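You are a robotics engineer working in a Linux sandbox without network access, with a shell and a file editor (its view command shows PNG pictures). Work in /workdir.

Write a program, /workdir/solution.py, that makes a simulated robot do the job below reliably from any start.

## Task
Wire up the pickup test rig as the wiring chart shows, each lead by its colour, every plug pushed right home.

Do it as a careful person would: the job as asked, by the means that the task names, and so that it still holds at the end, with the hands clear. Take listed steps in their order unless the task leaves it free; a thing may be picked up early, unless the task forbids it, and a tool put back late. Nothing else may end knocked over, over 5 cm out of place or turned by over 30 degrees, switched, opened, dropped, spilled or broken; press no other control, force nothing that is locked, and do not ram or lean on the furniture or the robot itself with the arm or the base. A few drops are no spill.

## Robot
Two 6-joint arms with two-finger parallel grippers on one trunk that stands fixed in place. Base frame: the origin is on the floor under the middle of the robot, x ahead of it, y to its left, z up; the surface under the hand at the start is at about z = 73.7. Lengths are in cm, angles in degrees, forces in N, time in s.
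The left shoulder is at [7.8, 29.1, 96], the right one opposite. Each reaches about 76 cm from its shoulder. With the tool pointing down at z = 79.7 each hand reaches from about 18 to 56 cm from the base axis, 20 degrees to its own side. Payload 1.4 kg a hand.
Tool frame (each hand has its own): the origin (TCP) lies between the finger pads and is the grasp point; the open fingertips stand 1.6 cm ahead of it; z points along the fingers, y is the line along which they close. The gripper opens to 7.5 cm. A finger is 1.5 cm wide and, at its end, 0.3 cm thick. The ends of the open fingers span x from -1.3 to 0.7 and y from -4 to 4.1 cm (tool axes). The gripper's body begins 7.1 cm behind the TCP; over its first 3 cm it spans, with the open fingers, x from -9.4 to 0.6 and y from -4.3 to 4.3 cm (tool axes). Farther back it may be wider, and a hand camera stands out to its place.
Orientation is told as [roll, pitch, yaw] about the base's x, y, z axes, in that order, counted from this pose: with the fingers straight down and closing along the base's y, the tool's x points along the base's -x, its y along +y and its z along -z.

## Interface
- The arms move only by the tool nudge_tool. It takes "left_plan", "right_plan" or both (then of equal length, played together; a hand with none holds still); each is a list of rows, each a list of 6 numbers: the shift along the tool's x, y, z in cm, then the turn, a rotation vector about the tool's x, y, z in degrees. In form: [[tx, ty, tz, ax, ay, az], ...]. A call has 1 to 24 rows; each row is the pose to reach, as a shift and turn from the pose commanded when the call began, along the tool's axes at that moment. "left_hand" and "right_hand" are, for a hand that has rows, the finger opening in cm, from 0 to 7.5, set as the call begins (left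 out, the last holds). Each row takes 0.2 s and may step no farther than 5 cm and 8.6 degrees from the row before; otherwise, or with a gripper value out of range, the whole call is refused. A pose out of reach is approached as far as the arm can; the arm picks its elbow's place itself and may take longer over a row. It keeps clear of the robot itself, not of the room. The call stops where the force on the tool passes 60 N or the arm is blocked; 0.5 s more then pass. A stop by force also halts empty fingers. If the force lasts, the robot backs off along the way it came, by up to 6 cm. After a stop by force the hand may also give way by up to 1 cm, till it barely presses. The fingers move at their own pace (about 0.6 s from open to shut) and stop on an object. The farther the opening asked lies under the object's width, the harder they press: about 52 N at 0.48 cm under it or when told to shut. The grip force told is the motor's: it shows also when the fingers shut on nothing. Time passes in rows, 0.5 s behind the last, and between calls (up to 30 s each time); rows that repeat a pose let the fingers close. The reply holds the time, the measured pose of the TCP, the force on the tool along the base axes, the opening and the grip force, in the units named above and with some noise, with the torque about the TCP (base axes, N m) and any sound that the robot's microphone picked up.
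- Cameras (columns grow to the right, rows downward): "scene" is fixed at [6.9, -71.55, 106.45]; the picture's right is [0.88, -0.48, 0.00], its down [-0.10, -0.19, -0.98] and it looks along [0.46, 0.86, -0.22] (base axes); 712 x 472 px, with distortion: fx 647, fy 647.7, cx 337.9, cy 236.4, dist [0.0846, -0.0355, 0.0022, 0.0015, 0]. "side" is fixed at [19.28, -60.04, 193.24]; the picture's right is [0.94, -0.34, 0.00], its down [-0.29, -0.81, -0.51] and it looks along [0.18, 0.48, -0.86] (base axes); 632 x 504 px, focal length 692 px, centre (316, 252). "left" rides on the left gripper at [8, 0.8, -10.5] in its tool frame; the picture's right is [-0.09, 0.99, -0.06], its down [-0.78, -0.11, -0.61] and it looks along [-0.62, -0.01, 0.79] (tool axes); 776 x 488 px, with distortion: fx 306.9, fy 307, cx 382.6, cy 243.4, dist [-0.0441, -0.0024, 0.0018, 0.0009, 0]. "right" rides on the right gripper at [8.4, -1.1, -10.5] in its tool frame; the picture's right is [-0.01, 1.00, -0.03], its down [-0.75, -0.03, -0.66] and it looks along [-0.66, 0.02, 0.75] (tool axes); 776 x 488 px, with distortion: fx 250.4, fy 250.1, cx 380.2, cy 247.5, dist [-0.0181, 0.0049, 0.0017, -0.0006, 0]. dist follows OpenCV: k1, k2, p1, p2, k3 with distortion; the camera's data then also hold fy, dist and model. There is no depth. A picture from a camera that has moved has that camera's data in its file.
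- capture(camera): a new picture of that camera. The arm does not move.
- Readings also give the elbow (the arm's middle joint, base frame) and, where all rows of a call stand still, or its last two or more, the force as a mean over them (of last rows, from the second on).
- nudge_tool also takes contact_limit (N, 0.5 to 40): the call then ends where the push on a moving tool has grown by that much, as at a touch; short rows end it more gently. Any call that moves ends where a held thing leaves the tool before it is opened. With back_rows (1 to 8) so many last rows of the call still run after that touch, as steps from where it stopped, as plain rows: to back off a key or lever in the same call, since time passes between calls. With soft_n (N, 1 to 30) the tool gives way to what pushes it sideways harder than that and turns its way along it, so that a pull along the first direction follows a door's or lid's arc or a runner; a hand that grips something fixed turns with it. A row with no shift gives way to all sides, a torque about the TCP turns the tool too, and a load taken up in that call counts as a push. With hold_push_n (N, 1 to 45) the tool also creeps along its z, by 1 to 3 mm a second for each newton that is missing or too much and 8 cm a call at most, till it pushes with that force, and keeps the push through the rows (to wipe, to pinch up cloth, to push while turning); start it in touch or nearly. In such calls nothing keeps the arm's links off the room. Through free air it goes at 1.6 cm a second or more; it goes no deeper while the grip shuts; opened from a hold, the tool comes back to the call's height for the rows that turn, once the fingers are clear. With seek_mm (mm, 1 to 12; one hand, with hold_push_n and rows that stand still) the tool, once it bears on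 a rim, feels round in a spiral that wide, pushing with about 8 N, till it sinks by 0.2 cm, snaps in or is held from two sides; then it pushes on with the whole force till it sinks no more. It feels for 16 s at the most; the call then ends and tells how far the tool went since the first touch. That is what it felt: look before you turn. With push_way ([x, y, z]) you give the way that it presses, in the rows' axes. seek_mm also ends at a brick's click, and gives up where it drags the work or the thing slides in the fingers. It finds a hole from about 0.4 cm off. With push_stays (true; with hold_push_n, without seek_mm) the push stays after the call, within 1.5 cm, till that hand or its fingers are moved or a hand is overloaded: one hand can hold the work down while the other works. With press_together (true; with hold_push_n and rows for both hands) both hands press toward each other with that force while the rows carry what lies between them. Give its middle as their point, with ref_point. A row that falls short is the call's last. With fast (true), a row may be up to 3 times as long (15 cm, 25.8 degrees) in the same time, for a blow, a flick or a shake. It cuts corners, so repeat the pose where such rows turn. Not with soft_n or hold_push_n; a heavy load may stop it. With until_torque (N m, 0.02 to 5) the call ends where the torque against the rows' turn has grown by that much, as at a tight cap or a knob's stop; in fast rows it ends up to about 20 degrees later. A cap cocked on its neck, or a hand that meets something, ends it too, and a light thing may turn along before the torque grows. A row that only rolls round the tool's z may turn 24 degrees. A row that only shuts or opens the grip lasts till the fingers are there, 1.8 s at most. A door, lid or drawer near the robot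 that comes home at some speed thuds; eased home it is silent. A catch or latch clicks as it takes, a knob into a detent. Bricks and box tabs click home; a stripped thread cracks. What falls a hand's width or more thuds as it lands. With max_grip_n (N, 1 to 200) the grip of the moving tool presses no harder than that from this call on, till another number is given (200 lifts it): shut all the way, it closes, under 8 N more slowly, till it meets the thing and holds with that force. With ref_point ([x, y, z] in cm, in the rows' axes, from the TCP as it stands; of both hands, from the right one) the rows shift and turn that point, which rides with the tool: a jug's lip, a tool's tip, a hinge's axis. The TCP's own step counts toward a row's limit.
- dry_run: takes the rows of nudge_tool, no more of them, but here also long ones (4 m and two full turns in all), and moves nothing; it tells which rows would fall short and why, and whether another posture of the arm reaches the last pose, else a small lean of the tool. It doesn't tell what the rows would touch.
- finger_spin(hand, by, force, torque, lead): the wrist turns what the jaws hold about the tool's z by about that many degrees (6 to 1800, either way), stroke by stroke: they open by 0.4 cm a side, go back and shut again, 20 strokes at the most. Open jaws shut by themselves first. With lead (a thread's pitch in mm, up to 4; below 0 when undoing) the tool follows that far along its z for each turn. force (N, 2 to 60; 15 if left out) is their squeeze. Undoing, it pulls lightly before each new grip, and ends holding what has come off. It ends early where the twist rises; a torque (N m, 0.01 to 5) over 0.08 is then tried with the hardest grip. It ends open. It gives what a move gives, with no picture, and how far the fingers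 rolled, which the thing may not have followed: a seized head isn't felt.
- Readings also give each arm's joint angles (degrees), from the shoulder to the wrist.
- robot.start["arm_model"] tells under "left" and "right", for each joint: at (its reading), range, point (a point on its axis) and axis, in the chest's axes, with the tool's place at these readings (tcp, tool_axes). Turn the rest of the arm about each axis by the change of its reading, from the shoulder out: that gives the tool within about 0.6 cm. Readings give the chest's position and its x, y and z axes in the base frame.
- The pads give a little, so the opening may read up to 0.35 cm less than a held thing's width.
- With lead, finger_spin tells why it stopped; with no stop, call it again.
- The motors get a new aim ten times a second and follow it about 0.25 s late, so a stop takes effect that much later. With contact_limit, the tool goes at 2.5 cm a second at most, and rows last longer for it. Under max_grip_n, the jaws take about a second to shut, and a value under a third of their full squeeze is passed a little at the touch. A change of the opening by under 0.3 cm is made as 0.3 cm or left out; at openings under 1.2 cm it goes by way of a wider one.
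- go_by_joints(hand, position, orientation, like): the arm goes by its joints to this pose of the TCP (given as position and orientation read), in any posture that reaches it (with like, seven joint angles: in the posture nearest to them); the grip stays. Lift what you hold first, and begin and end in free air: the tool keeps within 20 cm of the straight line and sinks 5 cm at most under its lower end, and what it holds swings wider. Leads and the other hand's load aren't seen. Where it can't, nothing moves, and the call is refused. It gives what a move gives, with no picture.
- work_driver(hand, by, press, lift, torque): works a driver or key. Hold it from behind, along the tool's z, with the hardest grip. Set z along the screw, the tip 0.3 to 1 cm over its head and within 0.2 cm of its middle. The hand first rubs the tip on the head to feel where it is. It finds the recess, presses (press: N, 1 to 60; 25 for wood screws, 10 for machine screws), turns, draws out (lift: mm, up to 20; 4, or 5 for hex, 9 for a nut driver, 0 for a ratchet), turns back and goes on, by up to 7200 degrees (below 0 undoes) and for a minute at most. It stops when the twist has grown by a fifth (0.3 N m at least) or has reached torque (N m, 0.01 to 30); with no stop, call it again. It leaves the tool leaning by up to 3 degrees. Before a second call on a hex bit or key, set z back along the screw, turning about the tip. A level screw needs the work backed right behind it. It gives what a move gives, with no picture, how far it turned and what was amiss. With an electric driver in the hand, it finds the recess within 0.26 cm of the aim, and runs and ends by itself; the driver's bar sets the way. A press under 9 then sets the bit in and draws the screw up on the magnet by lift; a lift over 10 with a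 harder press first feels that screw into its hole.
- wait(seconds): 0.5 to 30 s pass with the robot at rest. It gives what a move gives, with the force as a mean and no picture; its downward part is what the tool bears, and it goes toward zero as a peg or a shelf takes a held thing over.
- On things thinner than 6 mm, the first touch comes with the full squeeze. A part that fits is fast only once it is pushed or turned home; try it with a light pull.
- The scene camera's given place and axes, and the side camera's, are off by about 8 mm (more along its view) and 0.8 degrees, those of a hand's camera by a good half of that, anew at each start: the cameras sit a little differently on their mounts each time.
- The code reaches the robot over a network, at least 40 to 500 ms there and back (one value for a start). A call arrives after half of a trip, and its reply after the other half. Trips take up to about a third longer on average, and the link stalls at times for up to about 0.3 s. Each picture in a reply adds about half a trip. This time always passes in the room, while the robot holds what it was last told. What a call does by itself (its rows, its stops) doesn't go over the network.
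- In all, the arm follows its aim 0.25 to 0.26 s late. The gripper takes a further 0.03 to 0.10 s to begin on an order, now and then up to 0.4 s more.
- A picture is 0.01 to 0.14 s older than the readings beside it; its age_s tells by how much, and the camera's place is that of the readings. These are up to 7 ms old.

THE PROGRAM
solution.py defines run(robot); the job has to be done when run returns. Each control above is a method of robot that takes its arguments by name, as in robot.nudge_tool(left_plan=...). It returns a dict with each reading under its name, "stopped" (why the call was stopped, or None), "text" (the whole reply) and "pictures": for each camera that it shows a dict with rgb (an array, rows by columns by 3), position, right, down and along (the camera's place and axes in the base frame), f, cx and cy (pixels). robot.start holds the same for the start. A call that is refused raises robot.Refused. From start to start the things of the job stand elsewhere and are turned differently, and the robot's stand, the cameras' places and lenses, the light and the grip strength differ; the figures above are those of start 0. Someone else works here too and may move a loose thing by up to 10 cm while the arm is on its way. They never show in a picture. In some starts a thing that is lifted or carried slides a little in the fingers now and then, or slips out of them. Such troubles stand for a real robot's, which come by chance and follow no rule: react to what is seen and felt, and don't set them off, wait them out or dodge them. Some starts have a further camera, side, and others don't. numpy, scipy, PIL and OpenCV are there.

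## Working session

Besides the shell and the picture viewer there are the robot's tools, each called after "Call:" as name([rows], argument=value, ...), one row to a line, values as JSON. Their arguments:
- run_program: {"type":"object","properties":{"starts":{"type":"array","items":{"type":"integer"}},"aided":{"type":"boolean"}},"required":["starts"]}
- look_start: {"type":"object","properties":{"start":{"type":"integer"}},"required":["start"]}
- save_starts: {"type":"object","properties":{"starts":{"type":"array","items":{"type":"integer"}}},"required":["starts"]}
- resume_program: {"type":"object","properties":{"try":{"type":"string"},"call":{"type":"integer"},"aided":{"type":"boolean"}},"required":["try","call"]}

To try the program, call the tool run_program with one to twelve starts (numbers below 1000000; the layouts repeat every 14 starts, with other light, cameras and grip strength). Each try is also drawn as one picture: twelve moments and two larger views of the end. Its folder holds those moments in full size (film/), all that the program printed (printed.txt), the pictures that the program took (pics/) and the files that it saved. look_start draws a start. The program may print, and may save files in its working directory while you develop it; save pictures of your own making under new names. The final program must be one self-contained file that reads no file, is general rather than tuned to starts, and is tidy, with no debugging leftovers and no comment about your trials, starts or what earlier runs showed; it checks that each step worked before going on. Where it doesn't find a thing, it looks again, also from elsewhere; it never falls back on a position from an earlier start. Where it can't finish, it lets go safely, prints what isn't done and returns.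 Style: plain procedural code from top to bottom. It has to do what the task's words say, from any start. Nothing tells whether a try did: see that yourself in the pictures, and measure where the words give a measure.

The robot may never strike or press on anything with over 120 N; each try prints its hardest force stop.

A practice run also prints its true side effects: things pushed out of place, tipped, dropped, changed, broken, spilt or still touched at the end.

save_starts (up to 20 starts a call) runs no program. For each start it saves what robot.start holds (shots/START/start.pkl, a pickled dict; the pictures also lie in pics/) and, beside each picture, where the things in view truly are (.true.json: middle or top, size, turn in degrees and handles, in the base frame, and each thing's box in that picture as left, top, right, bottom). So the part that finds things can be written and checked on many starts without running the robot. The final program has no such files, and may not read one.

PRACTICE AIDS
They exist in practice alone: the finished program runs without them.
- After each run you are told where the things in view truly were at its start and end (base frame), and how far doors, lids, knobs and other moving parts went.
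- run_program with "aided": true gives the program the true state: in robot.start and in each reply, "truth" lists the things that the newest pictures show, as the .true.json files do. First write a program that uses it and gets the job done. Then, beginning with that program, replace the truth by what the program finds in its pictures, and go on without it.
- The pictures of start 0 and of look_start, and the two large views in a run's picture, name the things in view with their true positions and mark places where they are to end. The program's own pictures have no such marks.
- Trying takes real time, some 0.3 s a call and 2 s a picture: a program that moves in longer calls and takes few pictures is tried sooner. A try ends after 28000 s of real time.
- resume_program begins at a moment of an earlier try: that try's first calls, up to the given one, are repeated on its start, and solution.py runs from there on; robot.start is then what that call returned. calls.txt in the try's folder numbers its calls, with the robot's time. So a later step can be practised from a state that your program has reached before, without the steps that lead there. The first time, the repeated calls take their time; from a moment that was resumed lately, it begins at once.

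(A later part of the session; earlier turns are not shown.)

```bash
cd /workdir && cat src/30_rig.py src/40_plugs.py src/65_held.py
```

```text
# ---------------------------------------------------------------- the rig
# The rig's frame lies in the row of sockets: x into the boxes, y to the left, z up.

def socket_places(gaps):
    along = -np.r_[0, np.cumsum(gaps)]
    return np.outer(along - along[SOCKETS.index("C")], [0, 1, 0])


def socket_place(rig, socket, shift=(0, 0, 0)):
    return apply(rig["pose"], rig["sockets"][SOCKETS.index(socket)] + shift)


def face_grid(ys, zs):
    y, z = np.meshgrid(ys, zs)
    return np.stack([np.zeros_like(y), y, z], -1)


def hole_scores(grey, step):
    """How much each place of a straightened picture looks like a dark hole in an even, light ring."""
    grey = cv2.GaussianBlur(grey, (0, 0), 0.08 / step)
    angles = np.arange(12) * np.pi / 6
    ring = np.array([np.roll(grey, (round(0.65 / step * np.sin(a)), round(0.65 / step * np.cos(a))), (0, 1))
                     for a in angles])
    return (ring.min(0) - grey - 0.3 * np.ptp(ring, axis=0)) / (ring.mean(0) + 20)


def hole_centre(view, camera, place):
    """Pixel of the middle of the dark hole near a place on the rig's face."""
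    grey = view["rgb"].mean(2, dtype=np.float32)
    grid = face_grid(np.linspace(-0.7, 0.7, 29), np.linspace(-0.7, 0.7, 29))
    radius = np.linalg.norm(grid, axis=-1)
    for _ in range(4):
        patch = sample(grey, project(view["arm"], camera, grid + place))
        ring = np.median(patch[(radius > 0.55) & (radius < 0.7)])
        weight = np.maximum(0.7 * ring + 0.3 * patch[radius < 0.3].min() - patch, 1e-6) * (radius < 0.6)
        place = place + (grid * weight[..., None]).sum((0, 1)) / weight.sum()
    return project(view["arm"], camera, place)


def find_sockets(view, rig, slack):
    """Match the row of sockets in a picture, up to slack cm from where the rig is believed to be."""
    arm, step = view["arm"], 0.1
    camera = np.linalg.inv(rig["pose"]) @ camera_of(view)
    ys = np.arange(-55, 55, step) + camera[1, 3]
    zs = np.arange(-min(slack, 10) - 1, min(slack, 10) + 1, step)
    grid = face_grid(ys, zs)
    pixels = project(arm, camera, grid)
    sight = grid - camera[:3, 3]
    usable = (sample(unblocked(arm, view["opening"]), pixels) > 0.99)
    usable &= arm["focal"][0] * sight[..., 0] / (sight ** 2).sum(-1) > 2.5
    scores = hole_scores(sample(view["rgb"].mean(2, dtype=np.float32), pixels), step)
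    scores *= cv2.erode(usable.astype(np.uint8), np.ones((13, 13)), borderValue=0)
    rows, columns = np.nonzero((scores == cv2.dilate(scores, np.ones((11, 11)))) & (scores > 0.06))
    best = np.argsort(-scores[rows, columns])[:25]
    holes = grid[rows[best], columns[best]]
    weights = np.minimum(scores[rows[best], columns[best]], 0.2)
    along = rig["sockets"][:, 1] - camera[1, 3]
    first, second = np.triu_indices(len(along), 1)
    warped = along / (1 + np.linspace(-0.009, 0.009, 19)[:, None] * along)
    shares = (warped[:, None] - warped[:, first, None]) / (warped[:, second] - warped[:, first])[..., None]
    spans = (warped[:, first] - warped[:, second]).ravel()
    shares = shares.reshape(-1, len(along))
    starts = np.tile(rig["sockets"][first, 1], len(warped))
    top, match = 0.0, {}
    for a in holes:
        for b in holes:
            if a[1] - b[1] < 3 or abs(a[2] - b[2]) > 0.25 * (a[1] - b[1]):
                continue
            fits = (np.abs(np.log(spans / (a[1] - b[1]))) < 0.15 + 0.01 * slack) & (np.abs(starts - a[1]) < slack)
            if not fits.any():
                continue
            guesses = a + shares[fits, :, None] * (b - a)
            misses = (((guesses[:, :, None] - holes) / [1, 0.6, 0.3]) ** 2).sum(-1)
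            gains = weights * np.maximum(1 - misses, 0)
            totals = gains.max(2).sum(1)
            if totals.max() > top:
                top, gain = totals.max(), gains[totals.argmax()]
                match = {index: holes[row.argmax()] for index, row in enumerate(gain) if row.any()}
    view["holes"] = {index: hole_centre(view, camera, place) for index, place in match.items() if len(match) > 3}
    return len(view["holes"])


def hole_errors(view, rig, camera):
    places = apply(rig["pose"], rig["sockets"][list(view["holes"])])
    return (project(view["arm"], camera, places) - list(view["holes"].values())).ravel()


def nudged(camera, change):
    return frame(spin(change[3:]) @ camera[:3, :3], camera[:3, 3] + change[:3])


def calibrate(rig, views):
    """Fit the rig's place and the errors of the arms and their cameras to all sockets seen so far."""
    views = [view for view in views if view["holes"]]
    arms = list({view["arm"]["name"]: view["arm"] for view in views}.values())
    whitening = []
    for view in views:
        camera = camera_of(view)
        play = np.array([hole_errors(view, rig, nudged(camera, change)) for change in np.diag(CAMERA_PLAY)])
        play -= hole_errors(view, rig, camera)
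        whitening.append(np.linalg.inv(np.linalg.cholesky(play.T @ play + 0.25 ** 2 * np.eye(play.shape[1]))))

    def errors(values):
        rig["fit"] = values[:15]
        rig["yaw"], rig["bench"] = values[3] / 50, values[2] - SOCKET_HEIGHT
        rig["pose"] = frame(spin(UP * rig["yaw"]), values[:3])
        rig["sockets"] = socket_places(SOCKET_GAPS * (1 + 0.01 * values[4]) + 0.05 * values[5:15])
        for arm, fit in zip(arms, values[15:].reshape(-1, 15)):
            arm["fit"] = fit
            set_mount(arm, fit[:6] * MOUNT_SPREAD)
            arm["offsets"], shift = np.split(ARM_SAG + fit[6:] * ARM_SPREAD, [6])
            drift = forward(arm, arm["first_joints"] + arm["offsets"]) - forward(arm, arm["first_joints"])
            arm["shift"] = shift - drift[:3, 3]
        seen = np.concatenate([white @ hole_errors(view, rig, camera_of(view)) for view, white in zip(views, whitening)])
        tips = [fingertip_error(arm) / 0.2 for arm in arms]
        return np.concatenate([seen / (1 + (seen / 3) ** 2) ** 0.25, *tips, values[4:]])

    fit = least_squares(errors, np.concatenate([rig["fit"], *[arm["fit"] for arm in arms]]), ftol=1e-4, max_nfev=30)
    errors(fit.x)
    for view, white in zip(views, whitening):
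        view["misfit"] = np.sqrt(np.mean((white @ hole_errors(view, rig, camera_of(view))) ** 2))


def refine_camera(arm, camera, places, pixels):
    """The camera pose near a given one that shows known places at these pixels, and who agrees."""
    def errors(change):
        misses = (project(arm, nudged(camera, 3 * CAMERA_PLAY * change), places) - pixels).ravel() / 0.3
        return np.r_[misses / (1 + (misses / 2) ** 2) ** 0.35, change]

    camera = nudged(camera, 3 * CAMERA_PLAY * least_squares(errors, np.zeros(6), ftol=1e-5).x)
    return camera, np.linalg.norm(project(arm, camera, places) - pixels, axis=1) < 1.2


def face_picture(view, camera, grid):
    pixels = project(view["arm"], camera, grid)
    grey = cv2.GaussianBlur(sample(view["rgb"].mean(2, dtype=np.float32), pixels), (0, 0), 1)
    return grey, sample(unblocked(view["arm"], view["opening"], 1), pixels) > 0.99


def learn_face(rig, socket, view):
    """Keep the lettering round a socket, to find the socket by when a plug hides it."""
    camera = np.linalg.inv(rig["pose"]) @ camera_of(view)
    camera, _ = refine_camera(view["arm"], camera, rig["sockets"][list(view["holes"])], list(view["holes"].values()))
    grid = face_grid(np.arange(-15, 15, FACE_CELL), np.arange(-6, 5, FACE_CELL)) + rig["sockets"][SOCKETS.index(socket)]
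    grey, seen = face_picture(view, camera, grid)
    on_box = (np.abs(grid[..., 1, None] - rig["sockets"][:, 1]).min(-1) < 3.0) & (np.abs(grid[..., 2] + 0.45) < 3.3)
    on_box[:, :30] = on_box[:, -30:] = False
    usable = cv2.erode((seen & on_box).astype(np.uint8), np.ones((2 * PATCH + 1,) * 2))
    corners = cv2.goodFeaturesToTrack(np.log(grey + 20), 150, 0.03, 8, mask=usable, blockSize=PATCH)
    rig["faces"][socket] = {"grid": grid, "grey": grey, "corners": corners[:, 0].astype(int)}


def locate_camera(rig, socket, view):
    """The camera's pose in the rig's frame, from the lettering round a socket; None where it doesn't match."""
    face, arm = rig["faces"][socket], view["arm"]
    camera = np.linalg.inv(rig["pose"]) @ camera_of(view)
    for reach in (28, 8):
        grey, _ = face_picture(view, camera, face["grid"])
        places, shifts = [], []
        for column, row in face["corners"]:
            patch = face["grey"][row - PATCH:row + PATCH + 1, column - PATCH:column + PATCH + 1]
            wide = PATCH + reach
            scores = cv2.matchTemplate(grey[row - wide:row + wide + 1, column - wide:column + wide + 1], patch,
                                       cv2.TM_CCOEFF_NORMED)
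            v, u = np.unravel_index(scores.argmax(), scores.shape)
            if scores[v, u] > 0.8 and 0 < min(u, v) and max(u, v) < 2 * reach:
                fine = [(a - c) / (2 * (a - 2 * b + c) - 1e-9) for a, b, c in (scores[v, u - 1:u + 2], scores[v - 1:v + 2, u])]
                places.append(face["grid"][row, column])
                shifts.append(np.array([0, u + fine[0] - reach, v + fine[1] - reach]) * FACE_CELL)
        if len(places) < 8:
            return None
        alike = np.linalg.norm(shifts - np.median(shifts, 0), axis=1) < 0.5
        places, shifts = np.array(places)[alike], np.array(shifts)[alike]
        camera, agree = refine_camera(arm, camera, places, project(arm, camera, places + shifts))
    view["agree"] = (int(agree.sum()), len(face["corners"]))  #D
    return camera if agree.sum() >= 8 else None


# ---------------------------------------------------------------- seeing plugs

def colour_maps(rgb, backdrop):
    """For each lead colour and for black: how far each pixel has it, judged against the bench's colour."""
    r, g, b = np.moveaxis(np.log((rgb + np.float32(8)) / (backdrop + np.float32(8))), -1, 0)
    maps = {
        "red": ramp(r - g, 0.2, 0.6),
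        "yellow": ramp((r + g) / 2 - b - 1.2 * np.abs(r - g), 0.1, 0.42),
        "green": ramp(g - r, 0.2, 0.6) * ramp(g - b, -0.3, -0.15),
        "blue": ramp(b - r, 0.35, 0.9) * ramp(b - g, 0.15, 0.3) * ramp(-r, 0, 0.2),
        "white": ramp(b, 0.12, 0.38) * ramp(r, -0.15, 0.0),
    }
    dark = ramp(-np.maximum(np.maximum(r, g), b), 0.35, 0.85)
    maps = {colour: share * (1 - dark) for colour, share in maps.items()}
    return dict(maps, dark=dark)


def cover(sights, origin, axis, start, end, radius, blur):
    """Soft outline of a stretch of cylinder along sight lines; origin is told from the camera."""
    cosine = sights @ axis
    sine = np.sqrt(np.maximum(1 - cosine ** 2, 1e-6))
    aside = np.abs(sights @ np.cross(axis, origin)) / sine
    along = (cosine * (sights @ origin) - axis @ origin) / sine
    chord = np.sqrt(np.maximum(radius ** 2 - aside ** 2, 0)) * np.abs(cosine)
    inside = np.minimum(along - start * sine, end * sine - along) + chord
    return ramp(radius - aside, -blur, blur) * ramp(inside, -blur, blur)


def draw_plug(sights, origin, axis, shape, blur):
    """What is seen of the cord's end, the boot, the barrel and the pin of a plug."""
    back = -shape["half"] - BOOT_LENGTH
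    parts = [cover(sights, origin, axis, *stretch, blur) for stretch in (
        (back - 0.8, back, CORD_RADIUS), (back, -shape["half"], BOOT_RADIUS),
        (-shape["half"], shape["half"], shape["radius"]),
        (shape["half"], shape["half"] + shape["pin"], shape["pin_radius"]))]
    hidden = 0
    for index in range(4) if axis @ origin > 0 else range(3, -1, -1):
        parts[index] = parts[index] * (1 - hidden)
        hidden = hidden + parts[index]
    return parts


def bench_grid(middle, reach, height):
    steps = np.arange(-round(reach / CELL), round(reach / CELL) + 1) * CELL
    y, x = np.meshgrid(middle[1] + steps, middle[0] + steps)
    return np.stack([x, y, np.full_like(x, height)], -1)


def outside(rig, places):
    """How far places are outside the open bench between the trunk and the rig."""
    local = apply(np.linalg.inv(rig["pose"]), places)
    return np.max([TRUNK_FRONT + 4 - places[..., 0], local[..., 0] + 3,
                   local[..., 1] - rig["sockets"][0, 1] - 4, rig["sockets"][-1, 1] + 4 - local[..., 1]], 0)


def flatten(view, rig):
    """Lay a picture flat on the bench and sort its colours."""
    arm, camera = view["arm"], camera_of(view)
    height = camera[2, 3] - rig["bench"]
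    middle = camera[:3, 3] + camera[:3, 2] * 6
    grid = bench_grid((middle / CELL).round() * CELL, np.clip(1.4 * height, 22, 36), rig["bench"] + 0.4)
    pixels = project(arm, camera, grid)
    rgb = sample(view["rgb"], pixels)
    seen = sample(unblocked(arm, view["opening"], 1), pixels) > 0.99
    seen &= apply(np.linalg.inv(rig["pose"]), grid)[..., 0] < -0.2
    sights = unit(grid - camera[:3, 3])
    for socket in rig["plugged"]:
        origin = socket_place(rig, socket) - camera[:3, 3]
        seen &= cover(sights, origin, rig["pose"][:3, 0], -4.6, 0, 1.1, 0.1) == 0
    coarse, coarse_seen = rgb[::4, ::4], seen[::4, ::4]
    surely = coarse_seen & (outside(rig, grid[::4, ::4]) < 0)
    if surely.sum() > 300 or "bench_colour" not in arm:
        arm["bench_colour"] = np.median(coarse[surely if surely.any() else coarse_seen], 0)
    typical = arm["bench_colour"]
    ratio = np.log((coarse + 8.0) / (typical + 8))
    bare = (coarse_seen & (np.ptp(ratio, axis=2) < 0.18) & (np.abs(ratio.mean(2) + 0.15) < 0.6))[..., None]
    spread = cv2.GaussianBlur(np.dstack([coarse * bare, bare]).astype(np.float32), (0, 0), 5)
    filled = np.where(bare, coarse, (spread[..., :3] + 0.01 * typical) / (spread[..., 3:] + 0.01))
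    backdrop = cv2.resize(cv2.medianBlur(filled.astype(np.uint8), 13), seen.shape[::-1])
    return {"grid": grid, "seen": seen, "maps": colour_maps(rgb, backdrop), "eye": camera[:3, 3],
            "rgb": rgb,  #D
            "sights": sights, "focal": arm["focal"][0], "bench": rig["bench"]}


def fit_lying_plug(flat, colour, row, column):
    """The best plug of a colour, lying flat, around a cell of a flattened picture."""
    shape = PLUGS[colour]
    reach = round((shape["half"] + BOOT_LENGTH + 1.6) / CELL)
    window = np.s_[max(row - reach, 0):row + reach, max(column - reach, 0):column + reach]
    seen = flat["seen"][window]
    sights, own, dark = (field[window][seen] for field in (flat["sights"], flat["maps"][colour], flat["maps"]["dark"]))
    sight = flat["sights"][row, column]
    first = sight * (flat["bench"] + shape["radius"] - flat["eye"][2]) / sight[2]
    blur = max(0.1, 1.3 * np.linalg.norm(first) / flat["focal"])

    def errors(values, skip=1):
        cord, boot, barrel, pin = draw_plug(sights[::skip], first + [*values[:2], 0], heading(values[2]), shape, blur)
        return np.r_[own[::skip] - barrel - 0.8 * cord, 1.2 * (dark[::skip] - 0.8 * boot - 0.2 * pin)]

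    guesses = [np.r_[heading(yaw)[:2] * slide, yaw] for yaw in np.radians(range(360, 720, 20)) for slide in (-0.8, 0, 0.8)]
    guess = min(guesses, key=lambda guess: (errors(guess, 7) ** 2).sum())
    fits = [least_squares(errors, guess + [0, 0, flip], ftol=1e-3, max_nfev=15) for flip in (0, np.pi)]
    x, y, yaw = min(fits, key=lambda fit: fit.cost).x
    origin, axis = first + [x, y, 0], heading(yaw)
    sights, own, dark = flat["sights"][window], flat["maps"][colour][window], flat["maps"]["dark"][window]
    cord, boot, barrel, pin = draw_plug(sights, origin, axis, shape, blur)
    halo = cover(sights, origin, axis, -shape["half"] - 0.8, shape["half"] + 0.8, shape["radius"] + 0.6, blur)
    halo *= cord + boot + barrel + pin < 0.01

    flanks = barrel * (1 - cover(sights, origin, axis, -9, 9, CORD_RADIUS, blur))

    def share(field, part):
        return (field * seen * part ** 2).sum() / max((part ** 2).sum(), 1e-6)

    return {"colour": colour, "place": flat["eye"] + origin, "yaw": wrap(yaw),
            "terms": (share(own, barrel), share(own, halo), share(dark, boot), share(own, cord), share(1, halo), share(dark, pin), abs(fits[0].cost - fits[1].cost)),  #D
            "score": share(own, flanks) - share(own, halo) / max(share(1, halo), 0.1)
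            + min(share(dark, boot), 0.5) + 0.3 * share(own, cord) - 0.8}


def find_plugs(flat, colour):
    """The plugs of a colour that lie in a flattened picture, best first."""
    own = flat["maps"][colour] * flat["seen"]
    thickness = cv2.GaussianBlur(own, (0, 0), 0.3 / CELL)
    cores = cv2.GaussianBlur(ramp(thickness, 0.6, 0.9), (0, 0), 0.3 / CELL)
    cores *= cv2.dilate(flat["maps"]["dark"] * flat["seen"], np.ones((round(5.5 / CELL),) * 2)) > 0.4
    cores *= cv2.GaussianBlur(own, (0, 0), 1.2 / CELL) < 0.65
    plugs = []
    while cores.max() > 0.15 and len(plugs) < 12:
        row, column = np.unravel_index(cores.argmax(), cores.shape)
        plugs.append(fit_lying_plug(flat, colour, row, column))
        cv2.circle(cores, (column, row), round(1.2 / CELL), 0, -1)
    return distinct(plugs)


def along_plug(plug, distance):
    return plug["place"] + heading(plug["yaw"]) * distance


def same_plug(one, other):
    boot = -PLUGS[one["colour"]]["half"] - 0.5
    return one["colour"] == other["colour"] and any(
        np.linalg.norm(along_plug(one, distance) - along_plug(other, distance)) < 0.9 for distance in (0, boot))


def distinct(plugs):
    kept = []
    for plug in sorted(plugs, key=lambda plug: -plug["score"]):
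        if plug["score"] > MIN_SCORE and not any(same_plug(plug, other) for other in kept):
            kept.append(plug)
    return kept


def cells_of(flat, places):
    return ((places - flat["grid"][0, 0]) / CELL)[..., 1::-1]


def trace_cord(flat, piece):
    """Further pieces of a cord, a centimetre apart, each headed back toward its plug."""
    own, turns, pieces = flat["maps"][piece["colour"]] * flat["seen"], np.radians(np.arange(-45, 46, 3)), []
    while piece["behind"] < 26:
        rays = piece["place"] - heading(piece["yaw"] + turns)[:, None] * np.linspace(0.4, 1.8, 8)[:, None]
        scores = sample(own, cells_of(flat, rays)).mean(1) - 0.2 * np.abs(turns)
        if scores.max() < 0.15:
            break
        yaw = wrap(piece["yaw"] + turns[scores.argmax()])
        piece = dict(piece, place=piece["place"] - heading(yaw), yaw=yaw, behind=piece["behind"] + 1, flat=flat)
        pieces.append(piece)
    return pieces



# ---------------------------------------------------------------- a plug in the fingers
# A pin frame lies at the tip of a held plug, x along the pin and z up; it is told in the tool's frame.

def rim_steps(views, pin, back, lifts, radius, angles):
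    """Change of log colour outward across a circle round the plug's axis, for each view, lift and angle."""
    arm = views[0]["arm"]
    spokes = np.stack([0 * angles, np.sin(np.radians(angles)), np.cos(np.radians(angles))], -1)
    centres = np.array([[[-back, aside, lift] for lift in lifts] for aside in (-0.05, 0, 0.05)])[:, :, None]
    inner, outer = (project(arm, arm["mount"], apply(pin, centres + spokes * (radius + step))) for step in (-0.06, 0.06))
    pictures = [np.log(cv2.GaussianBlur(view["rgb"].astype(np.float32), (0, 0), 0.6) + 12) for view in views]
    return np.array([sample(picture, outer) - sample(picture, inner) for picture in pictures])


def edge_strength(steps, colour):
    """How clearly a rim parts a plug's colour from what is behind it, in arcs of four samples."""
    steps = steps.reshape(*steps.shape[:-2], -1, 4, 3).mean(-2)
    light = steps.mean(-1)
    tint = steps - light[..., None]
    if colour == "white":
        strength = 2 * np.linalg.norm(tint, axis=-1) + 0.7 * np.abs(light)
    else:
        strength = np.maximum(-2 * tint @ unit(np.array(TINTS[colour])) + 0.4 * np.abs(light), 0)
    return np.sqrt(np.tanh(strength / 0.5).mean(-1)).mean(0) ** 2


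def see_pin(views, colour, pin):
    """Correct the pin frame of a plug that was taken to lie flat by where its barrel's two ends are seen."""
    shape = PLUGS[colour]
    radius, front, back = shape["radius"], shape["pin"], shape["pin"] + 2 * shape["half"]
    lifts = np.arange(-1.1, 1.1, 0.015)
    for stage in range(3):
        rear = edge_strength(rim_steps(views, pin, back, lifts, radius, np.linspace(50, 310, 32)), colour)
        boot = rim_steps(views, pin, back, lifts, BOOT_RADIUS, np.linspace(-90, 90, 16)).max(-1)
        rear = (rear + np.tanh(boot / 0.5).mean((0, -1))).max(0)
        nose = edge_strength(rim_steps(views, pin, front, lifts, radius - 0.05, np.linspace(-45, 45, 12)), colour).max(0)
        rear_lift, nose_lift = lifts[rear.argmax()], lifts[np.argmax(nose - 0.5 * np.abs(lifts))]
        turn = spin([0, np.arctan2(rear_lift - nose_lift, back - front), 0])
        pin = pin @ frame(turn, [-front, 0, nose_lift]) @ frame(np.eye(3), [front, 0, 0])
        if stage == 0:
            # A raised rear end made the plug seem to lie farther ahead than it did.
            sight = unit((apply(pin, [-front, 0, 0]) - views[0]["arm"]["mount"][:3, 3]) * [1, 0, 1])
            pin = shifted(pin, -sight * np.clip(1.3 * (rear_lift - nose_lift), 0, 0.7))
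    views[-1]["sure"] = (round(float(rear.max()), 2), round(float(nose.max()), 2))  #D
    return pin
```

```bash
cd /workdir && cat src/50_travel.py src/60_grasp.py
```

```text
# ---------------------------------------------------------------- getting about

def box_distance(points, low, high):
    beyond = np.maximum(np.asarray(low) - points, points - np.asarray(high))
    return np.linalg.norm(np.maximum(beyond, 0), axis=-1) + np.minimum(beyond.max(-1), 0)


def clearance(rig, arm, joints, opening, spared=None):
    """Least gap between the hand with its load and the boxes, the fitted plugs, the chart or the trunk."""
    outline = np.array([[0.5, 0.3, 1.6], [-0.5, 0.3, 1.6]]), np.array([[0.6, 2.9, -5], [-8, 2.6, -6.5]])
    finger = np.linspace(*outline, 6).reshape(-1, 3) + [0, opening / 2, 0]
    half = np.vstack([finger, [[-9.6, 4.3, -7.5], [0.6, 4.3, -7.5]]])
    balls = np.vstack([arm["mount"][:3, 3], arm["wrist"], half, half * [1, -1, 1], *arm["load"]])
    radii = np.r_[2.2, 3.5, np.zeros(len(balls) - 2)]
    local = apply(np.linalg.inv(rig["pose"]) @ true_pose(arm, joints), balls)
    y = dict(zip(SOCKETS, rig["sockets"][:, 1]))
    boxes = [([0, y["PHONES"] - 5, -9], [30, y["BRIDGE"] + 4, 3]), ([1, y["NECK"] - 3, -9], [30, y["BRIDGE"] + 3, 4.6]),
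             ([0, y["PHONES"] - 5, -9], [30, y["INPUT"] + 4, 7]), ([17, -45, -9], [60, 35, 40])]
    boxes += [([-5.5, y[socket] - 0.7, -1.2], [0, y[socket] + 0.7, 0.7]) for socket in rig["plugged"] if socket != spared]
    gaps = [box_distance(local[:, None], *np.swapaxes(boxes, 0, 1)).min(1)]
    balls = apply(forward(arm, joints), balls)
    balls[len(balls) - len(arm["load"]):, 0] += 2
    gaps.append(box_distance(balls, [-30, -43.5, 0], [TRUNK_FRONT, 43.5, 85.5]))
    gaps.append(np.maximum(np.hypot(balls[:, 0] - 6, np.abs(balls[:, 1]) - 30) - 6.5, balls[:, 2] - 100))
    return min((np.min(gaps, 0) - radii).min(), local[0, 2] + SOCKET_HEIGHT - radii[0])


def in_range(arm, joints, spare=3):
    low, high = arm["limits"]
    return joints[2] > np.radians(22 + spare) and np.minimum(joints - low, high - joints).min() > np.radians(spare)


def reachable(rig, arm, pose, opening, spare=3, gap=0.4):
    joints = joints_for(arm, pose)
    return in_range(arm, joints, spare) and clearance(rig, arm, joints, opening) > gap


def robot_agrees(arm, waypoints):
    stops = [arm["aim"], *waypoints]
    path = [joints for a, b in zip(stops, stops[1:]) for joints in np.linspace(a, b, 1 + 24 // len(waypoints))[1:]]
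    try:
        reply = arm["robot"].dry_run(**{arm["name"] + "_plan": rows_between(arm, arm["aim"], path)})
    except arm["robot"].Refused:
        return False
    if "fall short" in reply["text"]: print("  DRY", reply["text"][:300])  #D
    return "fall short" not in reply["text"]


def raised(rig, arm, joints, height):
    pose = true_pose(arm, joints)
    return joints_for(arm, shifted(pose, UP * max(rig["bench"] + height - apply(pose, TOE)[2], 0)))


def routes(rig, arm, goal, opening):
    """Lists of waypoints to a goal that keep the hand clear, the most direct first."""
    middle = (arm["aim"] + goal) / 2
    over = arm["base"] * [1, 1, 0] + heading(middle[0]) * 27 + UP * (rig["bench"] + CARRY + 3)
    detour = joints_for(arm, hand_pose(over, middle[0] - middle[5], 0, TOE))
    least = min(0.8, *(clearance(rig, arm, joints, opening) for joints in (arm["aim"], goal))) - 0.1
    for height, via in ((CARRY, []), (CARRY + 4, []), (CARRY, [detour]), (CARRY + 9, []), (0, []), (0, [detour])):
        stops = [arm["aim"], raised(rig, arm, arm["aim"], height), *via, raised(rig, arm, goal, height), goal]
        level = [raised(rig, arm, joints, height) for a, b in zip(stops[1:-2], stops[2:-1]) for joints in np.linspace(a, b, 4)[:-1]]
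        stops = [stops[0], *level, *stops[-2:]]
        path = [joints for a, b in zip(stops, stops[1:]) for joints in np.linspace(a, b, 5)[1:]]
        if all(in_range(arm, joints, 0) for joints in stops[1:]) and all(
                clearance(rig, arm, joints, opening) > least for joints in path):
            yield stops[1:]


def park(rig, arm):
    if not arm["parked"]:
        rest = hand_pose(np.array([24, 46 * arm["side"], rig["bench"] + 24]), 0.5 * arm["side"])
        arm["parked"] = go_to(rig, arm, rest)
    return arm["parked"]


def go_to(rig, arm, pose, opening=None):
    """Take the hand to a pose by a clear way; with a lead in it, in short stages that feel the cord's pull."""
    goal = joints_for(arm, pose)
    if not in_range(arm, goal, 0):
        return False
    if arm["adrift"]:
        settle(arm)
    if opening is not None and opening < arm["opening"] - 1:
        set_fingers(arm, opening)
    for route in routes(rig, arm, goal, max(opening or 0, arm["opening"])):
        if robot_agrees(arm, route):
            return move(arm, route + [goal], opening, rows=3 if arm["load"] else 24)
    print("  NO ROUTE", arm["name"], pose[:3, 3])  #D
    return False


def travel(rig, arm, pose, opening=None):
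    park(rig, arm["other"])
    return go_to(rig, arm, pose, opening)


def set_fingers(arm, opening):
    return move(arm, [arm["aim"]] * 4, opening, pressing=True)


def line(arm, pose, shift, count):
    return [joints_for(arm, shifted(pose, np.asarray(shift) * part)) for part in np.linspace(0, 1, count + 1)[1:]]


def rise(arm, height, opening=None):
    return move(arm, line(arm, true_pose(arm, arm["aim"]), UP * height, 4), opening)


# ---------------------------------------------------------------- looking round

def note_bench(rig, flat):
    """Enter in the bench map what a flattened picture shows from fairly straight above."""
    row, column = ((flat["grid"][0, 0, :2] - MAP_CORNER) / CELL).round().astype(int)
    window = rig["clutter"][row:row + len(flat["seen"]), column:column + len(flat["seen"])]
    fresh = flat["seen"] & (flat["sights"][..., 2] < -0.6)
    if window.shape == fresh.shape:
        window[fresh] = (sum(flat["maps"].values()) > 0.5)[fresh]


def view_of(rig, arm, spot, distance=14, turn=0.0):
    """Picture of a spot on the bench from as straight above as the arm allows."""
    place = np.r_[spot[:2], rig["bench"]]
    outward = np.arctan2(*(place - arm["base"])[1::-1])
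    for tilt in (-15, -25, -5, 5, 15, 25):
        pose = hand_pose(place, outward / 2 + turn, tilt, (-1.5, 0, distance))
        if reachable(rig, arm, pose, 7.5, gap=1.0) and travel(rig, arm, pose, 7.5):
            return look(arm)
    return None


def nearest_arm(rig, place):
    return min(rig["arms"], key=lambda arm: np.linalg.norm(place[:2] - arm["base"][:2]))


def scan(rig, view, colours):
    """Bring the bench map and the list of loose plugs up to date from a picture."""
    flat = flatten(view, rig)
    note_bench(rig, flat)
    plugs = [dict(plug, flat=flat) for colour in colours for plug in find_plugs(flat, colour)]
    for plug in plugs: DEBUG("seen", plug)  #D
    return plugs


def find_rig(rig, arm, views):
    """Look for the row of sockets from well back, and from elsewhere where it isn't seen."""
    for y, height, tilt in ((14, 16, 38), (6, 19, 36), (24, 17, 40), (10, 15, 30)):
        pose = hand_pose(np.array([32, y * arm["side"], rig["bench"] + height]), 0, tilt)
        if travel(rig, arm, pose, 7.5):
            view = look(arm)
            if find_sockets(view, rig, 10 if views else 35) >= 6:
                calibrate(rig, views + [view])
                print("rig look", arm["name"], len(view["holes"]), view["misfit"], rig["fit"][:4])  #D
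                if view["misfit"] < 2:
                    views.append(view)
                    return True
    return False


def socket_view(rig, arm, pose, views):
    if not (reachable(rig, arm, pose, 1.2, gap=1.5) and travel(rig, arm, pose, 1.2)):
        return None
    view = look(arm)
    if not find_sockets(view, rig, 3):
        return None
    calibrate(rig, views + [view])
    print("  view", len(view["holes"]), round(view["misfit"], 2), end="")  #D
    if view["misfit"] > 2:
        calibrate(rig, views)
        return None
    views.append(view)
    return view


def survey(rig, arm, views):
    """See the bench and the rig with one hand's camera, and learn that arm's errors on the way."""
    side, overviews = arm["side"], []
    for x, y in ((22, 12), (22, 38), (32, 30), (32, 12), (26, 24), (28, 44)):
        view = view_of(rig, arm, np.array([x, side * y]), 17)
        overviews += [view] if view else []
        if len(overviews) >= 4 and calibrate_mount(arm, overviews):
            break
    else:
        return False
    if not find_rig(rig, arm, views):
        return False
    middle = np.clip(apply(np.linalg.inv(rig["pose"]), arm["base"])[1] - 10 * side, -24, 20)
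    for x, y, z, yaw, tilt in ((-13, 12, 8, -35, 28), (-10, 8, 3, -60, 35), (-18, 0, 2, 0, 35), (-7, 0, 3, 0, 5),
                               (-10, -8, 3, 60, 35), (-13, -12, 6, 30, 15)):
        place = apply(rig["pose"], [x, middle + y * side, z])
        socket_view(rig, arm, hand_pose(place, rig["yaw"] + np.radians(yaw * side), tilt), views)
    for socket in [socket for socket in SOCKETS if any(socket in row for row in WIRING)][::-side]:
        if socket not in rig["faces"] and (side < 0 or nearest_arm(rig, socket_place(rig, socket)) is arm):
            for *shift, tilt in ((-4, 0, 4, 45), (-5, 0, 5, 35), (-8, 2, 5, 35), (-8, -2, 5, 35)):
                pose = hand_pose(socket_place(rig, socket, shift), rig["yaw"], tilt, TOE)
                view = socket_view(rig, arm, pose, views)
                if view:
                    learn_face(rig, socket, view)
                    rig["faces"][socket]["arm"] = arm
                    break
    rig["loose"] = distinct(rig["loose"] + [dict(plug, flat=None) for view in overviews for plug in scan(rig, view, PLUGS)])
    return True


def follow_cord(rig, plug):
    """Pieces of a lying plug's cord, with a second look from where they end while none can be reached."""
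    back = PLUGS[plug["colour"]]["half"] + BOOT_LENGTH
    pieces = trace_cord(plug["flat"], dict(plug, place=along_plug(plug, -back), behind=back))
    if pieces and max(piece["place"][0] for piece in pieces) < TRUNK_FRONT + 7:
        view = view_of(rig, nearest_arm(rig, pieces[-1]["place"]), pieces[-1]["place"] + [9, 0, 0])
        pieces += trace_cord(flatten(view, rig), pieces[-1]) if view else []
    return pieces


def earlier_steps(rig, plug):
    """The steps that were tried on a plug where it lies now, and so did not move it."""
    return [step for step in rig["steps"] if step["colour"] == plug["colour"]
            and np.linalg.norm(step["place"] - plug["place"]) < 1]


def search(rig, colour, count, turn):
    """Look for the loose plugs of a colour, first where they were last seen, then all over the bench."""
    last = [plug["place"] for plug in rig["loose"] if plug["colour"] == colour][:count]
    hint = last[0] if last else socket_place(rig, "C", (-15, 0, 0))
    sweep = [apply(rig["pose"], [x, y, 0]) for x in (-9, -25) for y in range(-48, 50, 16)]
    spots = last + sorted(sweep, key=lambda spot: np.linalg.norm(spot - hint))
    found, doubts = [], []
    while spots and len(found) < count:
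        spot = spots.pop(0)
        view = view_of(rig, nearest_arm(rig, spot), np.maximum(spot[:2], [19, -99]), turn=turn)
        for plug in scan(rig, view, [colour]) if view else []:
            if len(earlier_steps(rig, plug)) > 7:
                continue
            if plug["score"] > 0.5 and np.linalg.norm((plug["place"] - plug["flat"]["eye"])[:2]) < 18:
                found = distinct(found + [plug])
            elif not any(np.linalg.norm(plug["place"] - other["place"]) < 1.5 for other in found):
                if not any(np.linalg.norm(plug["place"] - other["place"]) < 3 for other in doubts):
                    spots.insert(0, plug["place"])
                doubts.append(plug)
        if found and len(spots) <= len(sweep):
            break
    found = (found or [plug for plug in distinct(doubts) if plug["score"] > 0.25])[:count]
    rig["loose"] = found + [plug for plug in rig["loose"] if plug["colour"] != colour]
    return found


# ---------------------------------------------------------------- taking hold of plugs

def make_grip(colour, kind, tilt, reverse=0, roll=0):
    """A grip of one of three kinds: on a plug to "insert" it or to "shift" it, or on its cord to "drag" it."""
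    radius = CORD_RADIUS if kind == "drag" else PLUGS[colour]["radius"]
    return {"kind": kind, "tilt": tilt, "reversed": reverse, "roll": roll, "radius": radius, "aside": 0.0,
            "along": PLUGS[colour]["hold"] if kind == "insert" else 0.0, "opening": 2 * radius + 1.4}


def grip_pose(rig, plug, grip, height=0.0):
    """Tool pose for a grip on a lying plug, the fingertips drawn back from the bench by a height."""
    yaw, roll = plug["yaw"] + np.pi * grip["reversed"], np.radians(grip["roll"])
    place = along_plug(plug, grip["along"]) + heading(plug["yaw"] + np.pi / 2) * grip["aside"]
    place[2] = rig["bench"] + grip["opening"] / 2 * abs(np.sin(roll))
    toe = TOE * [np.clip(grip["tilt"] / 15, -1, 1), 0, 1]
    return hand_pose(place + spin(heading(yaw) * roll) @ UP * height, yaw, grip["tilt"], toe, grip["roll"])


def grip_possible(rig, arm, plug, grip, spare=3):
    return (reachable(rig, arm, grip_pose(rig, plug, grip), grip["opening"], spare, spare / 8)
            and reachable(rig, arm, grip_pose(rig, plug, grip, HOVER), LOOK_OPENING, spare, spare / 8))


def fit_fingers(plug, grip):
    """Ways for the fingers to go down beside a plug or a piece of cord, those with least in their way first."""
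    flat, shape, radius = plug["flat"], PLUGS[plug["colour"]], grip["radius"]
    aside, along = np.meshgrid(np.arange(-3, 3.01, CELL), np.arange(-4, 5.01, CELL))
    axis = heading(plug["yaw"])
    cells = cells_of(flat, plug["place"] + along[..., None] * axis + aside[..., None] * np.cross(UP, axis))
    sights, origin = unit(sample(flat["sights"], cells) + 1e-9), plug["place"] - flat["eye"]
    itself = cover(sights, origin, axis, -shape["half"] - 0.2, shape["half"] + 0.2, radius + 0.2, 0.05)
    itself += cover(sights, origin, axis, -9, shape["half"] + shape["pin"] + 0.2, 0.5, 0.05)
    others = sample(sum(flat["maps"][colour] for colour in PLUGS) * flat["seen"], cells)
    others = ramp(others, 0.4, 0.8) * (itself == 0) * CELL ** 2
    across = others[(np.abs(aside) < radius + 0.5) & (along > -shape["half"] - 0.5)
                    & (along < shape["half"] + shape["pin"])].sum()
    choices = []
    for slide in np.linspace(-1.2, 1.2, 7) if grip["kind"] == "shift" else [0.0]:
        strip = others * (np.abs(along - grip["along"] - slide) < 1.0)
        sides = [min((strip[(side * aside > 0) & (side * aside < gap + 0.1)].sum()
                      + 0.3 * strip[np.abs(side * aside - gap - 0.3) < 0.2].sum()
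                      + 0.1 * (radius + 0.7 - gap), gap)
                     for gap in radius + np.array([0.7, 0.55, 0.4, 0.3])) for side in (1, -1)]
        (left_cost, left), (right_cost, right) = sides
        choices.append(dict(grip, along=grip["along"] + slide, aside=(left - right) / 2, opening=left + right,
                            crowding=left_cost + right_cost + across + 0.05 * abs(slide)))
    return sorted(choices, key=lambda choice: choice["crowding"])


def touch_down(rig, arm, plug, grip):
    """Lower the fingertips from just above a grip until the bench stops them."""
    def joints_at(height):
        return joints_for(arm, grip_pose(rig, plug, grip, height))

    if not move(arm, dither(joints_at(2.2)), grip["opening"]):
        return False
    descent = joints_at(0) - joints_at(2.2)
    lead = arm["aim"] - arm["joints"] + np.abs(DEAD_BAND) * np.clip(descent / np.radians(0.4), -1, 1)
    if not move(arm, [joints_at(height) + lead for height in np.linspace(1.8, 0.4, 5)], pressing=True):
        return False
    for depth in np.arange(0.1, 2.2, 0.5):
        before = true_pose(arm, arm["joints"])[2, 3]
        if not move(arm, [joints_at(-depth) + lead], stride=0.3, pressing=True):
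            return False
        print("    down %.1f" % depth, true_pose(arm, arm["joints"])[:3, 3] - grip_pose(rig, plug, grip)[:3, 3], arm["force"])  #D
        if arm["force"][2] > 12 or (depth > 0.5 and before - true_pose(arm, arm["joints"])[2, 3] < 0.22):
            return True
    return False


def holding(arm, grip):
    return arm["opening"] > 2 * grip["radius"] - 0.4


def let_go(arm, opening=0.0):
    arm["load"] = []
    set_fingers(arm, min(max(opening, arm["opening"] + 1.0), 7.5))
    rise(arm, HOVER)


def look_closer(rig, arm, plug, grip):
    """The plug as it is seen from just above a grip on it, or None where it is no longer there."""
    for _ in range(3):
        expected = plug["place"]
        seen = [other for other in scan(rig, look(arm), [plug["colour"]])
                if other["score"] > 0.2 and abs(wrap(other["yaw"] - plug["yaw"])) < 0.6]
        plug = min(seen, key=lambda other: np.linalg.norm(other["place"] - expected), default=None)
        if plug is None or np.linalg.norm(plug["place"] - expected) > 3:
            break
        if np.linalg.norm(plug["place"] - expected) < 1.2:
            return plug
        if not hover(rig, arm, plug, grip):
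            break
    print("  lost at hover")  #D
    return None


def hover(rig, arm, plug, grip):
    return travel(rig, arm, grip_pose(rig, plug, grip, HOVER), LOOK_OPENING)


def pick(rig, arm, plug, grip, slack):
    """From a hover, shut the fingers on a plug or cord, with at most slack cm of anything else between them.
    Gives the grip as it was made, or None."""
    plug = plug if grip["kind"] == "drag" else look_closer(rig, arm, plug, grip)
    grip = plug and next((fit for fit in fit_fingers(plug, grip) if grip_possible(rig, arm, plug, fit, 0.1)), None)
    if grip is None:
        return None
    DEBUG("grip", grip, plug, arm)  #D
    if touch_down(rig, arm, plug, grip) and set_fingers(arm, 0):
        print("  width", arm["opening"])  #D
        if holding(arm, grip) and arm["opening"] < 2 * grip["radius"] + slack:
            shape = PLUGS[plug["colour"]]
            tip = along_plug(plug, shape["half"] + shape["pin"])
            arm["load"] = [apply(np.linalg.inv(true_pose(arm, arm["joints"])), tip)]
            return dict(grip, aside=0.0, plug=plug)
    let_go(arm, grip["opening"])
    return None


def lay_down(rig, arm, spot, grip):
    """Carry what is held to a spot, set it on the bench and let go; short of the spot where the way is barred."""
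    pose = grip_pose(rig, spot, dict(grip, opening=arm["opening"]))
    travel(rig, arm, shifted(pose, UP * HOVER))
    print("  carried", arm["opening"], arm["force"])  #D
    here = true_pose(arm, arm["aim"])
    descent = line(arm, here, UP * (rig["bench"] - 0.4 - apply(here, TOE)[2]), 8)
    if holding(arm, grip) and all(clearance(rig, arm, joints, arm["opening"]) > -0.5 for joints in descent):
        move(arm, descent)
    let_go(arm)


# ---------------------------------------------------------------- planning

def clutter_map(rig, width):
    return cv2.blur(rig["clutter"], (round(width / CELL),) * 2)


def map_value(field, places):
    return sample(field, np.atleast_2d((places[..., :2] - MAP_CORNER) / CELL)[..., ::-1])


def can_insert_from(rig, arm, plug, spare=3):
    """Whether a lying plug can be taken in the tilted grip, in which the camera skims the bench."""
    grip = make_grip(plug["colour"], "insert", PLUG_TILT)
    camera = (grip_pose(rig, plug, grip) @ arm["mount"])[:3, 3]
    return map_value(rig["bulky"], camera)[0] < 0.5 and grip_possible(rig, arm, plug, grip, spare)


def resting_spots(rig, plug, socket, anchor):
    """Places and headings at which to lay a plug on its way to a socket, the best first."""
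    shape, goal = PLUGS[plug["colour"]], socket_place(rig, socket, (-14, 0, 0))
    x, y, yaw = (values.ravel() for values in np.meshgrid(
        np.arange(23, 52, 1.5), np.arange(-45, 52, 1.5), np.radians(np.arange(-165, 181, 15))))
    places, ways = np.stack([x, y, np.full_like(x, plug["place"][2])], -1), heading(yaw)
    body = places[:, None] + ways[:, None] * np.linspace(-shape["half"] - 2, shape["half"] + shape["pin"], 6)[:, None]
    cost = 150 * map_value(clutter_map(rig, 4), body).mean(1) + 40 * map_value(clutter_map(rig, 7), body).mean(1)
    cost += 0.3 * np.linalg.norm(places - goal, axis=1) + 1.5 * np.abs(yaw) + 1.5 * np.abs(wrap(yaw - plug["yaw"]))
    cost -= 0.6 * np.clip(((places - plug["place"]) * ways).sum(1), -8, 8)
    cost += sum(8.0 * (np.linalg.norm(places - step["goal"], axis=1) < 5) for step in rig["steps"][-3:])
    allowed = (outside(rig, body).max(1) < 0) & (apply(np.linalg.inv(rig["pose"]), body)[..., 0].max(1) < -7)
    allowed &= np.linalg.norm(places - plug["place"], axis=1) > 3
    if anchor:
        root = socket_place(rig, anchor, (-4, 0, 0))
        span = np.linalg.norm(socket_place(rig, anchor) - socket_place(rig, socket))
        allowed &= np.linalg.norm(body[:, 0] - root, axis=1) < max(20, span + 5, np.linalg.norm(plug["place"] - root) - 8)
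    order = [index for index in np.argsort(cost) if allowed[index]]
    return [{"colour": plug["colour"], "place": places[index], "yaw": yaw[index], "cost": cost[index], "score": 1}
            for index in order]


def plain_grips(rig, arm, plug, kind):
    """For each way round, the most upright grip that an arm can make on something that lies on the bench."""
    for reverse in (0, 1):
        grips = (make_grip(plug["colour"], kind, tilt, reverse, roll)
                 for roll in ((0, 20, -20) if kind == "shift" else (0,)) for tilt in (0, 15, -15, 25, -28))
        grip = next((grip for grip in grips if grip_possible(rig, arm, plug, grip)), None)
        if grip:
            yield grip, 0.15 * abs(grip["tilt"]) + 0.5 * abs(grip["roll"]) + 30 * fit_fingers(plug, grip)[0]["crowding"]


def insert_steps(rig, plug, sockets):
    grip = make_grip(plug["colour"], "insert", PLUG_TILT)
    crowding = fit_fingers(plug, grip)[0]["crowding"]
    print("  room %.2f" % crowding)  #D
    for socket in sockets:
        arm = rig["faces"][socket]["arm"]
        if can_insert_from(rig, arm, plug):
            cost = 0.2 * np.linalg.norm(plug["place"] - socket_place(rig, socket)) + 20 * crowding
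            yield {"cost": cost + 80 * ramp(crowding, 0.15, 0.3), "arm": arm, "grip": grip, "at": plug, "socket": socket}


def shift_steps(rig, plug, server, spots):
    """Ways to lay a plug where the arm that serves its socket can take it better."""
    for arm in rig["arms"]:
        for grip, cost in plain_grips(rig, arm, plug, "shift"):
            step, cost = {"arm": arm, "grip": grip, "at": plug}, cost + 20 + 3 * (arm is not server)
            stopgap = True
            for spot in spots[:8000]:
                if "ready" not in spot:
                    spot["ready"] = can_insert_from(rig, server, spot, 12)
                if (spot["ready"] or stopgap) and grip_possible(rig, arm, spot, grip, 5):
                    if spot["ready"]:
                        yield dict(step, spot=spot, cost=cost + spot["cost"])
                        break
                    if any(grip_possible(rig, server, spot, dict(grip, tilt=0, roll=0, reversed=way), 10) for way in (0, 1)):
                        yield dict(step, spot=spot, cost=cost + spot["cost"] + 30)
                        stopgap = False


def drag_steps(rig, plug, spots):
    """Ways to pull a plug into the open by its cord."""
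    backward = [spot for spot in spots if 7 < np.linalg.norm(plug["place"] - spot["place"]) < 14
                and unit(plug["place"] - spot["place"]) @ heading(spot["yaw"]) > 0.97]
    for piece in follow_cord(rig, plug)[1::2]:
        for arm in rig["arms"]:
            for grip, cost in plain_grips(rig, arm, piece, "drag"):
                ends = (dict(spot, place=along_plug(spot, -piece["behind"]), rest=spot["place"]) for spot in backward)
                end = next((end for end in ends if grip_possible(rig, arm, end, grip, 10)), None)
                if end:
                    cost += 50 + piece["behind"] + end["cost"]
                    yield {"cost": cost, "arm": arm, "grip": grip, "at": piece, "spot": end}


def next_steps(rig, plugs, sockets, anchor, moves):
    """The possible next steps for a lead's loose ends, the best first; what has failed before counts as worse."""
    def ranked(plug, steps):
        for step in steps:
            key = [step["grip"]["kind"], step["arm"]["name"], step["grip"]["reversed"]]
            failures = sum((past["key"][0] == key[0]) + (past["key"] == key) for past in earlier_steps(rig, plug))
            yield dict(step, plug=plug, key=key, cost=step["cost"] + 15 * failures + 12 * moves * ("spot" in step))

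    rig["bulky"] = cv2.dilate((clutter_map(rig, 3) > 0.75).astype(np.float32), np.ones((round(9 / CELL),) * 2))
    steps = [step for plug in plugs for step in ranked(plug, insert_steps(rig, plug, sockets))]
    for plug in [] if any(step["cost"] < 20 for step in steps) else plugs:
        socket = min(sockets, key=lambda socket: np.linalg.norm(plug["place"] - socket_place(rig, socket)))
        spots = resting_spots(rig, plug, socket, anchor)
        steps += ranked(plug, shift_steps(rig, plug, rig["faces"][socket]["arm"], spots))
        if not any(step["cost"] < 50 + 12 * moves and "spot" in step for step in steps):
            steps += ranked(plug, drag_steps(rig, plug, spots))
    return sorted(steps, key=lambda step: step["cost"])
```

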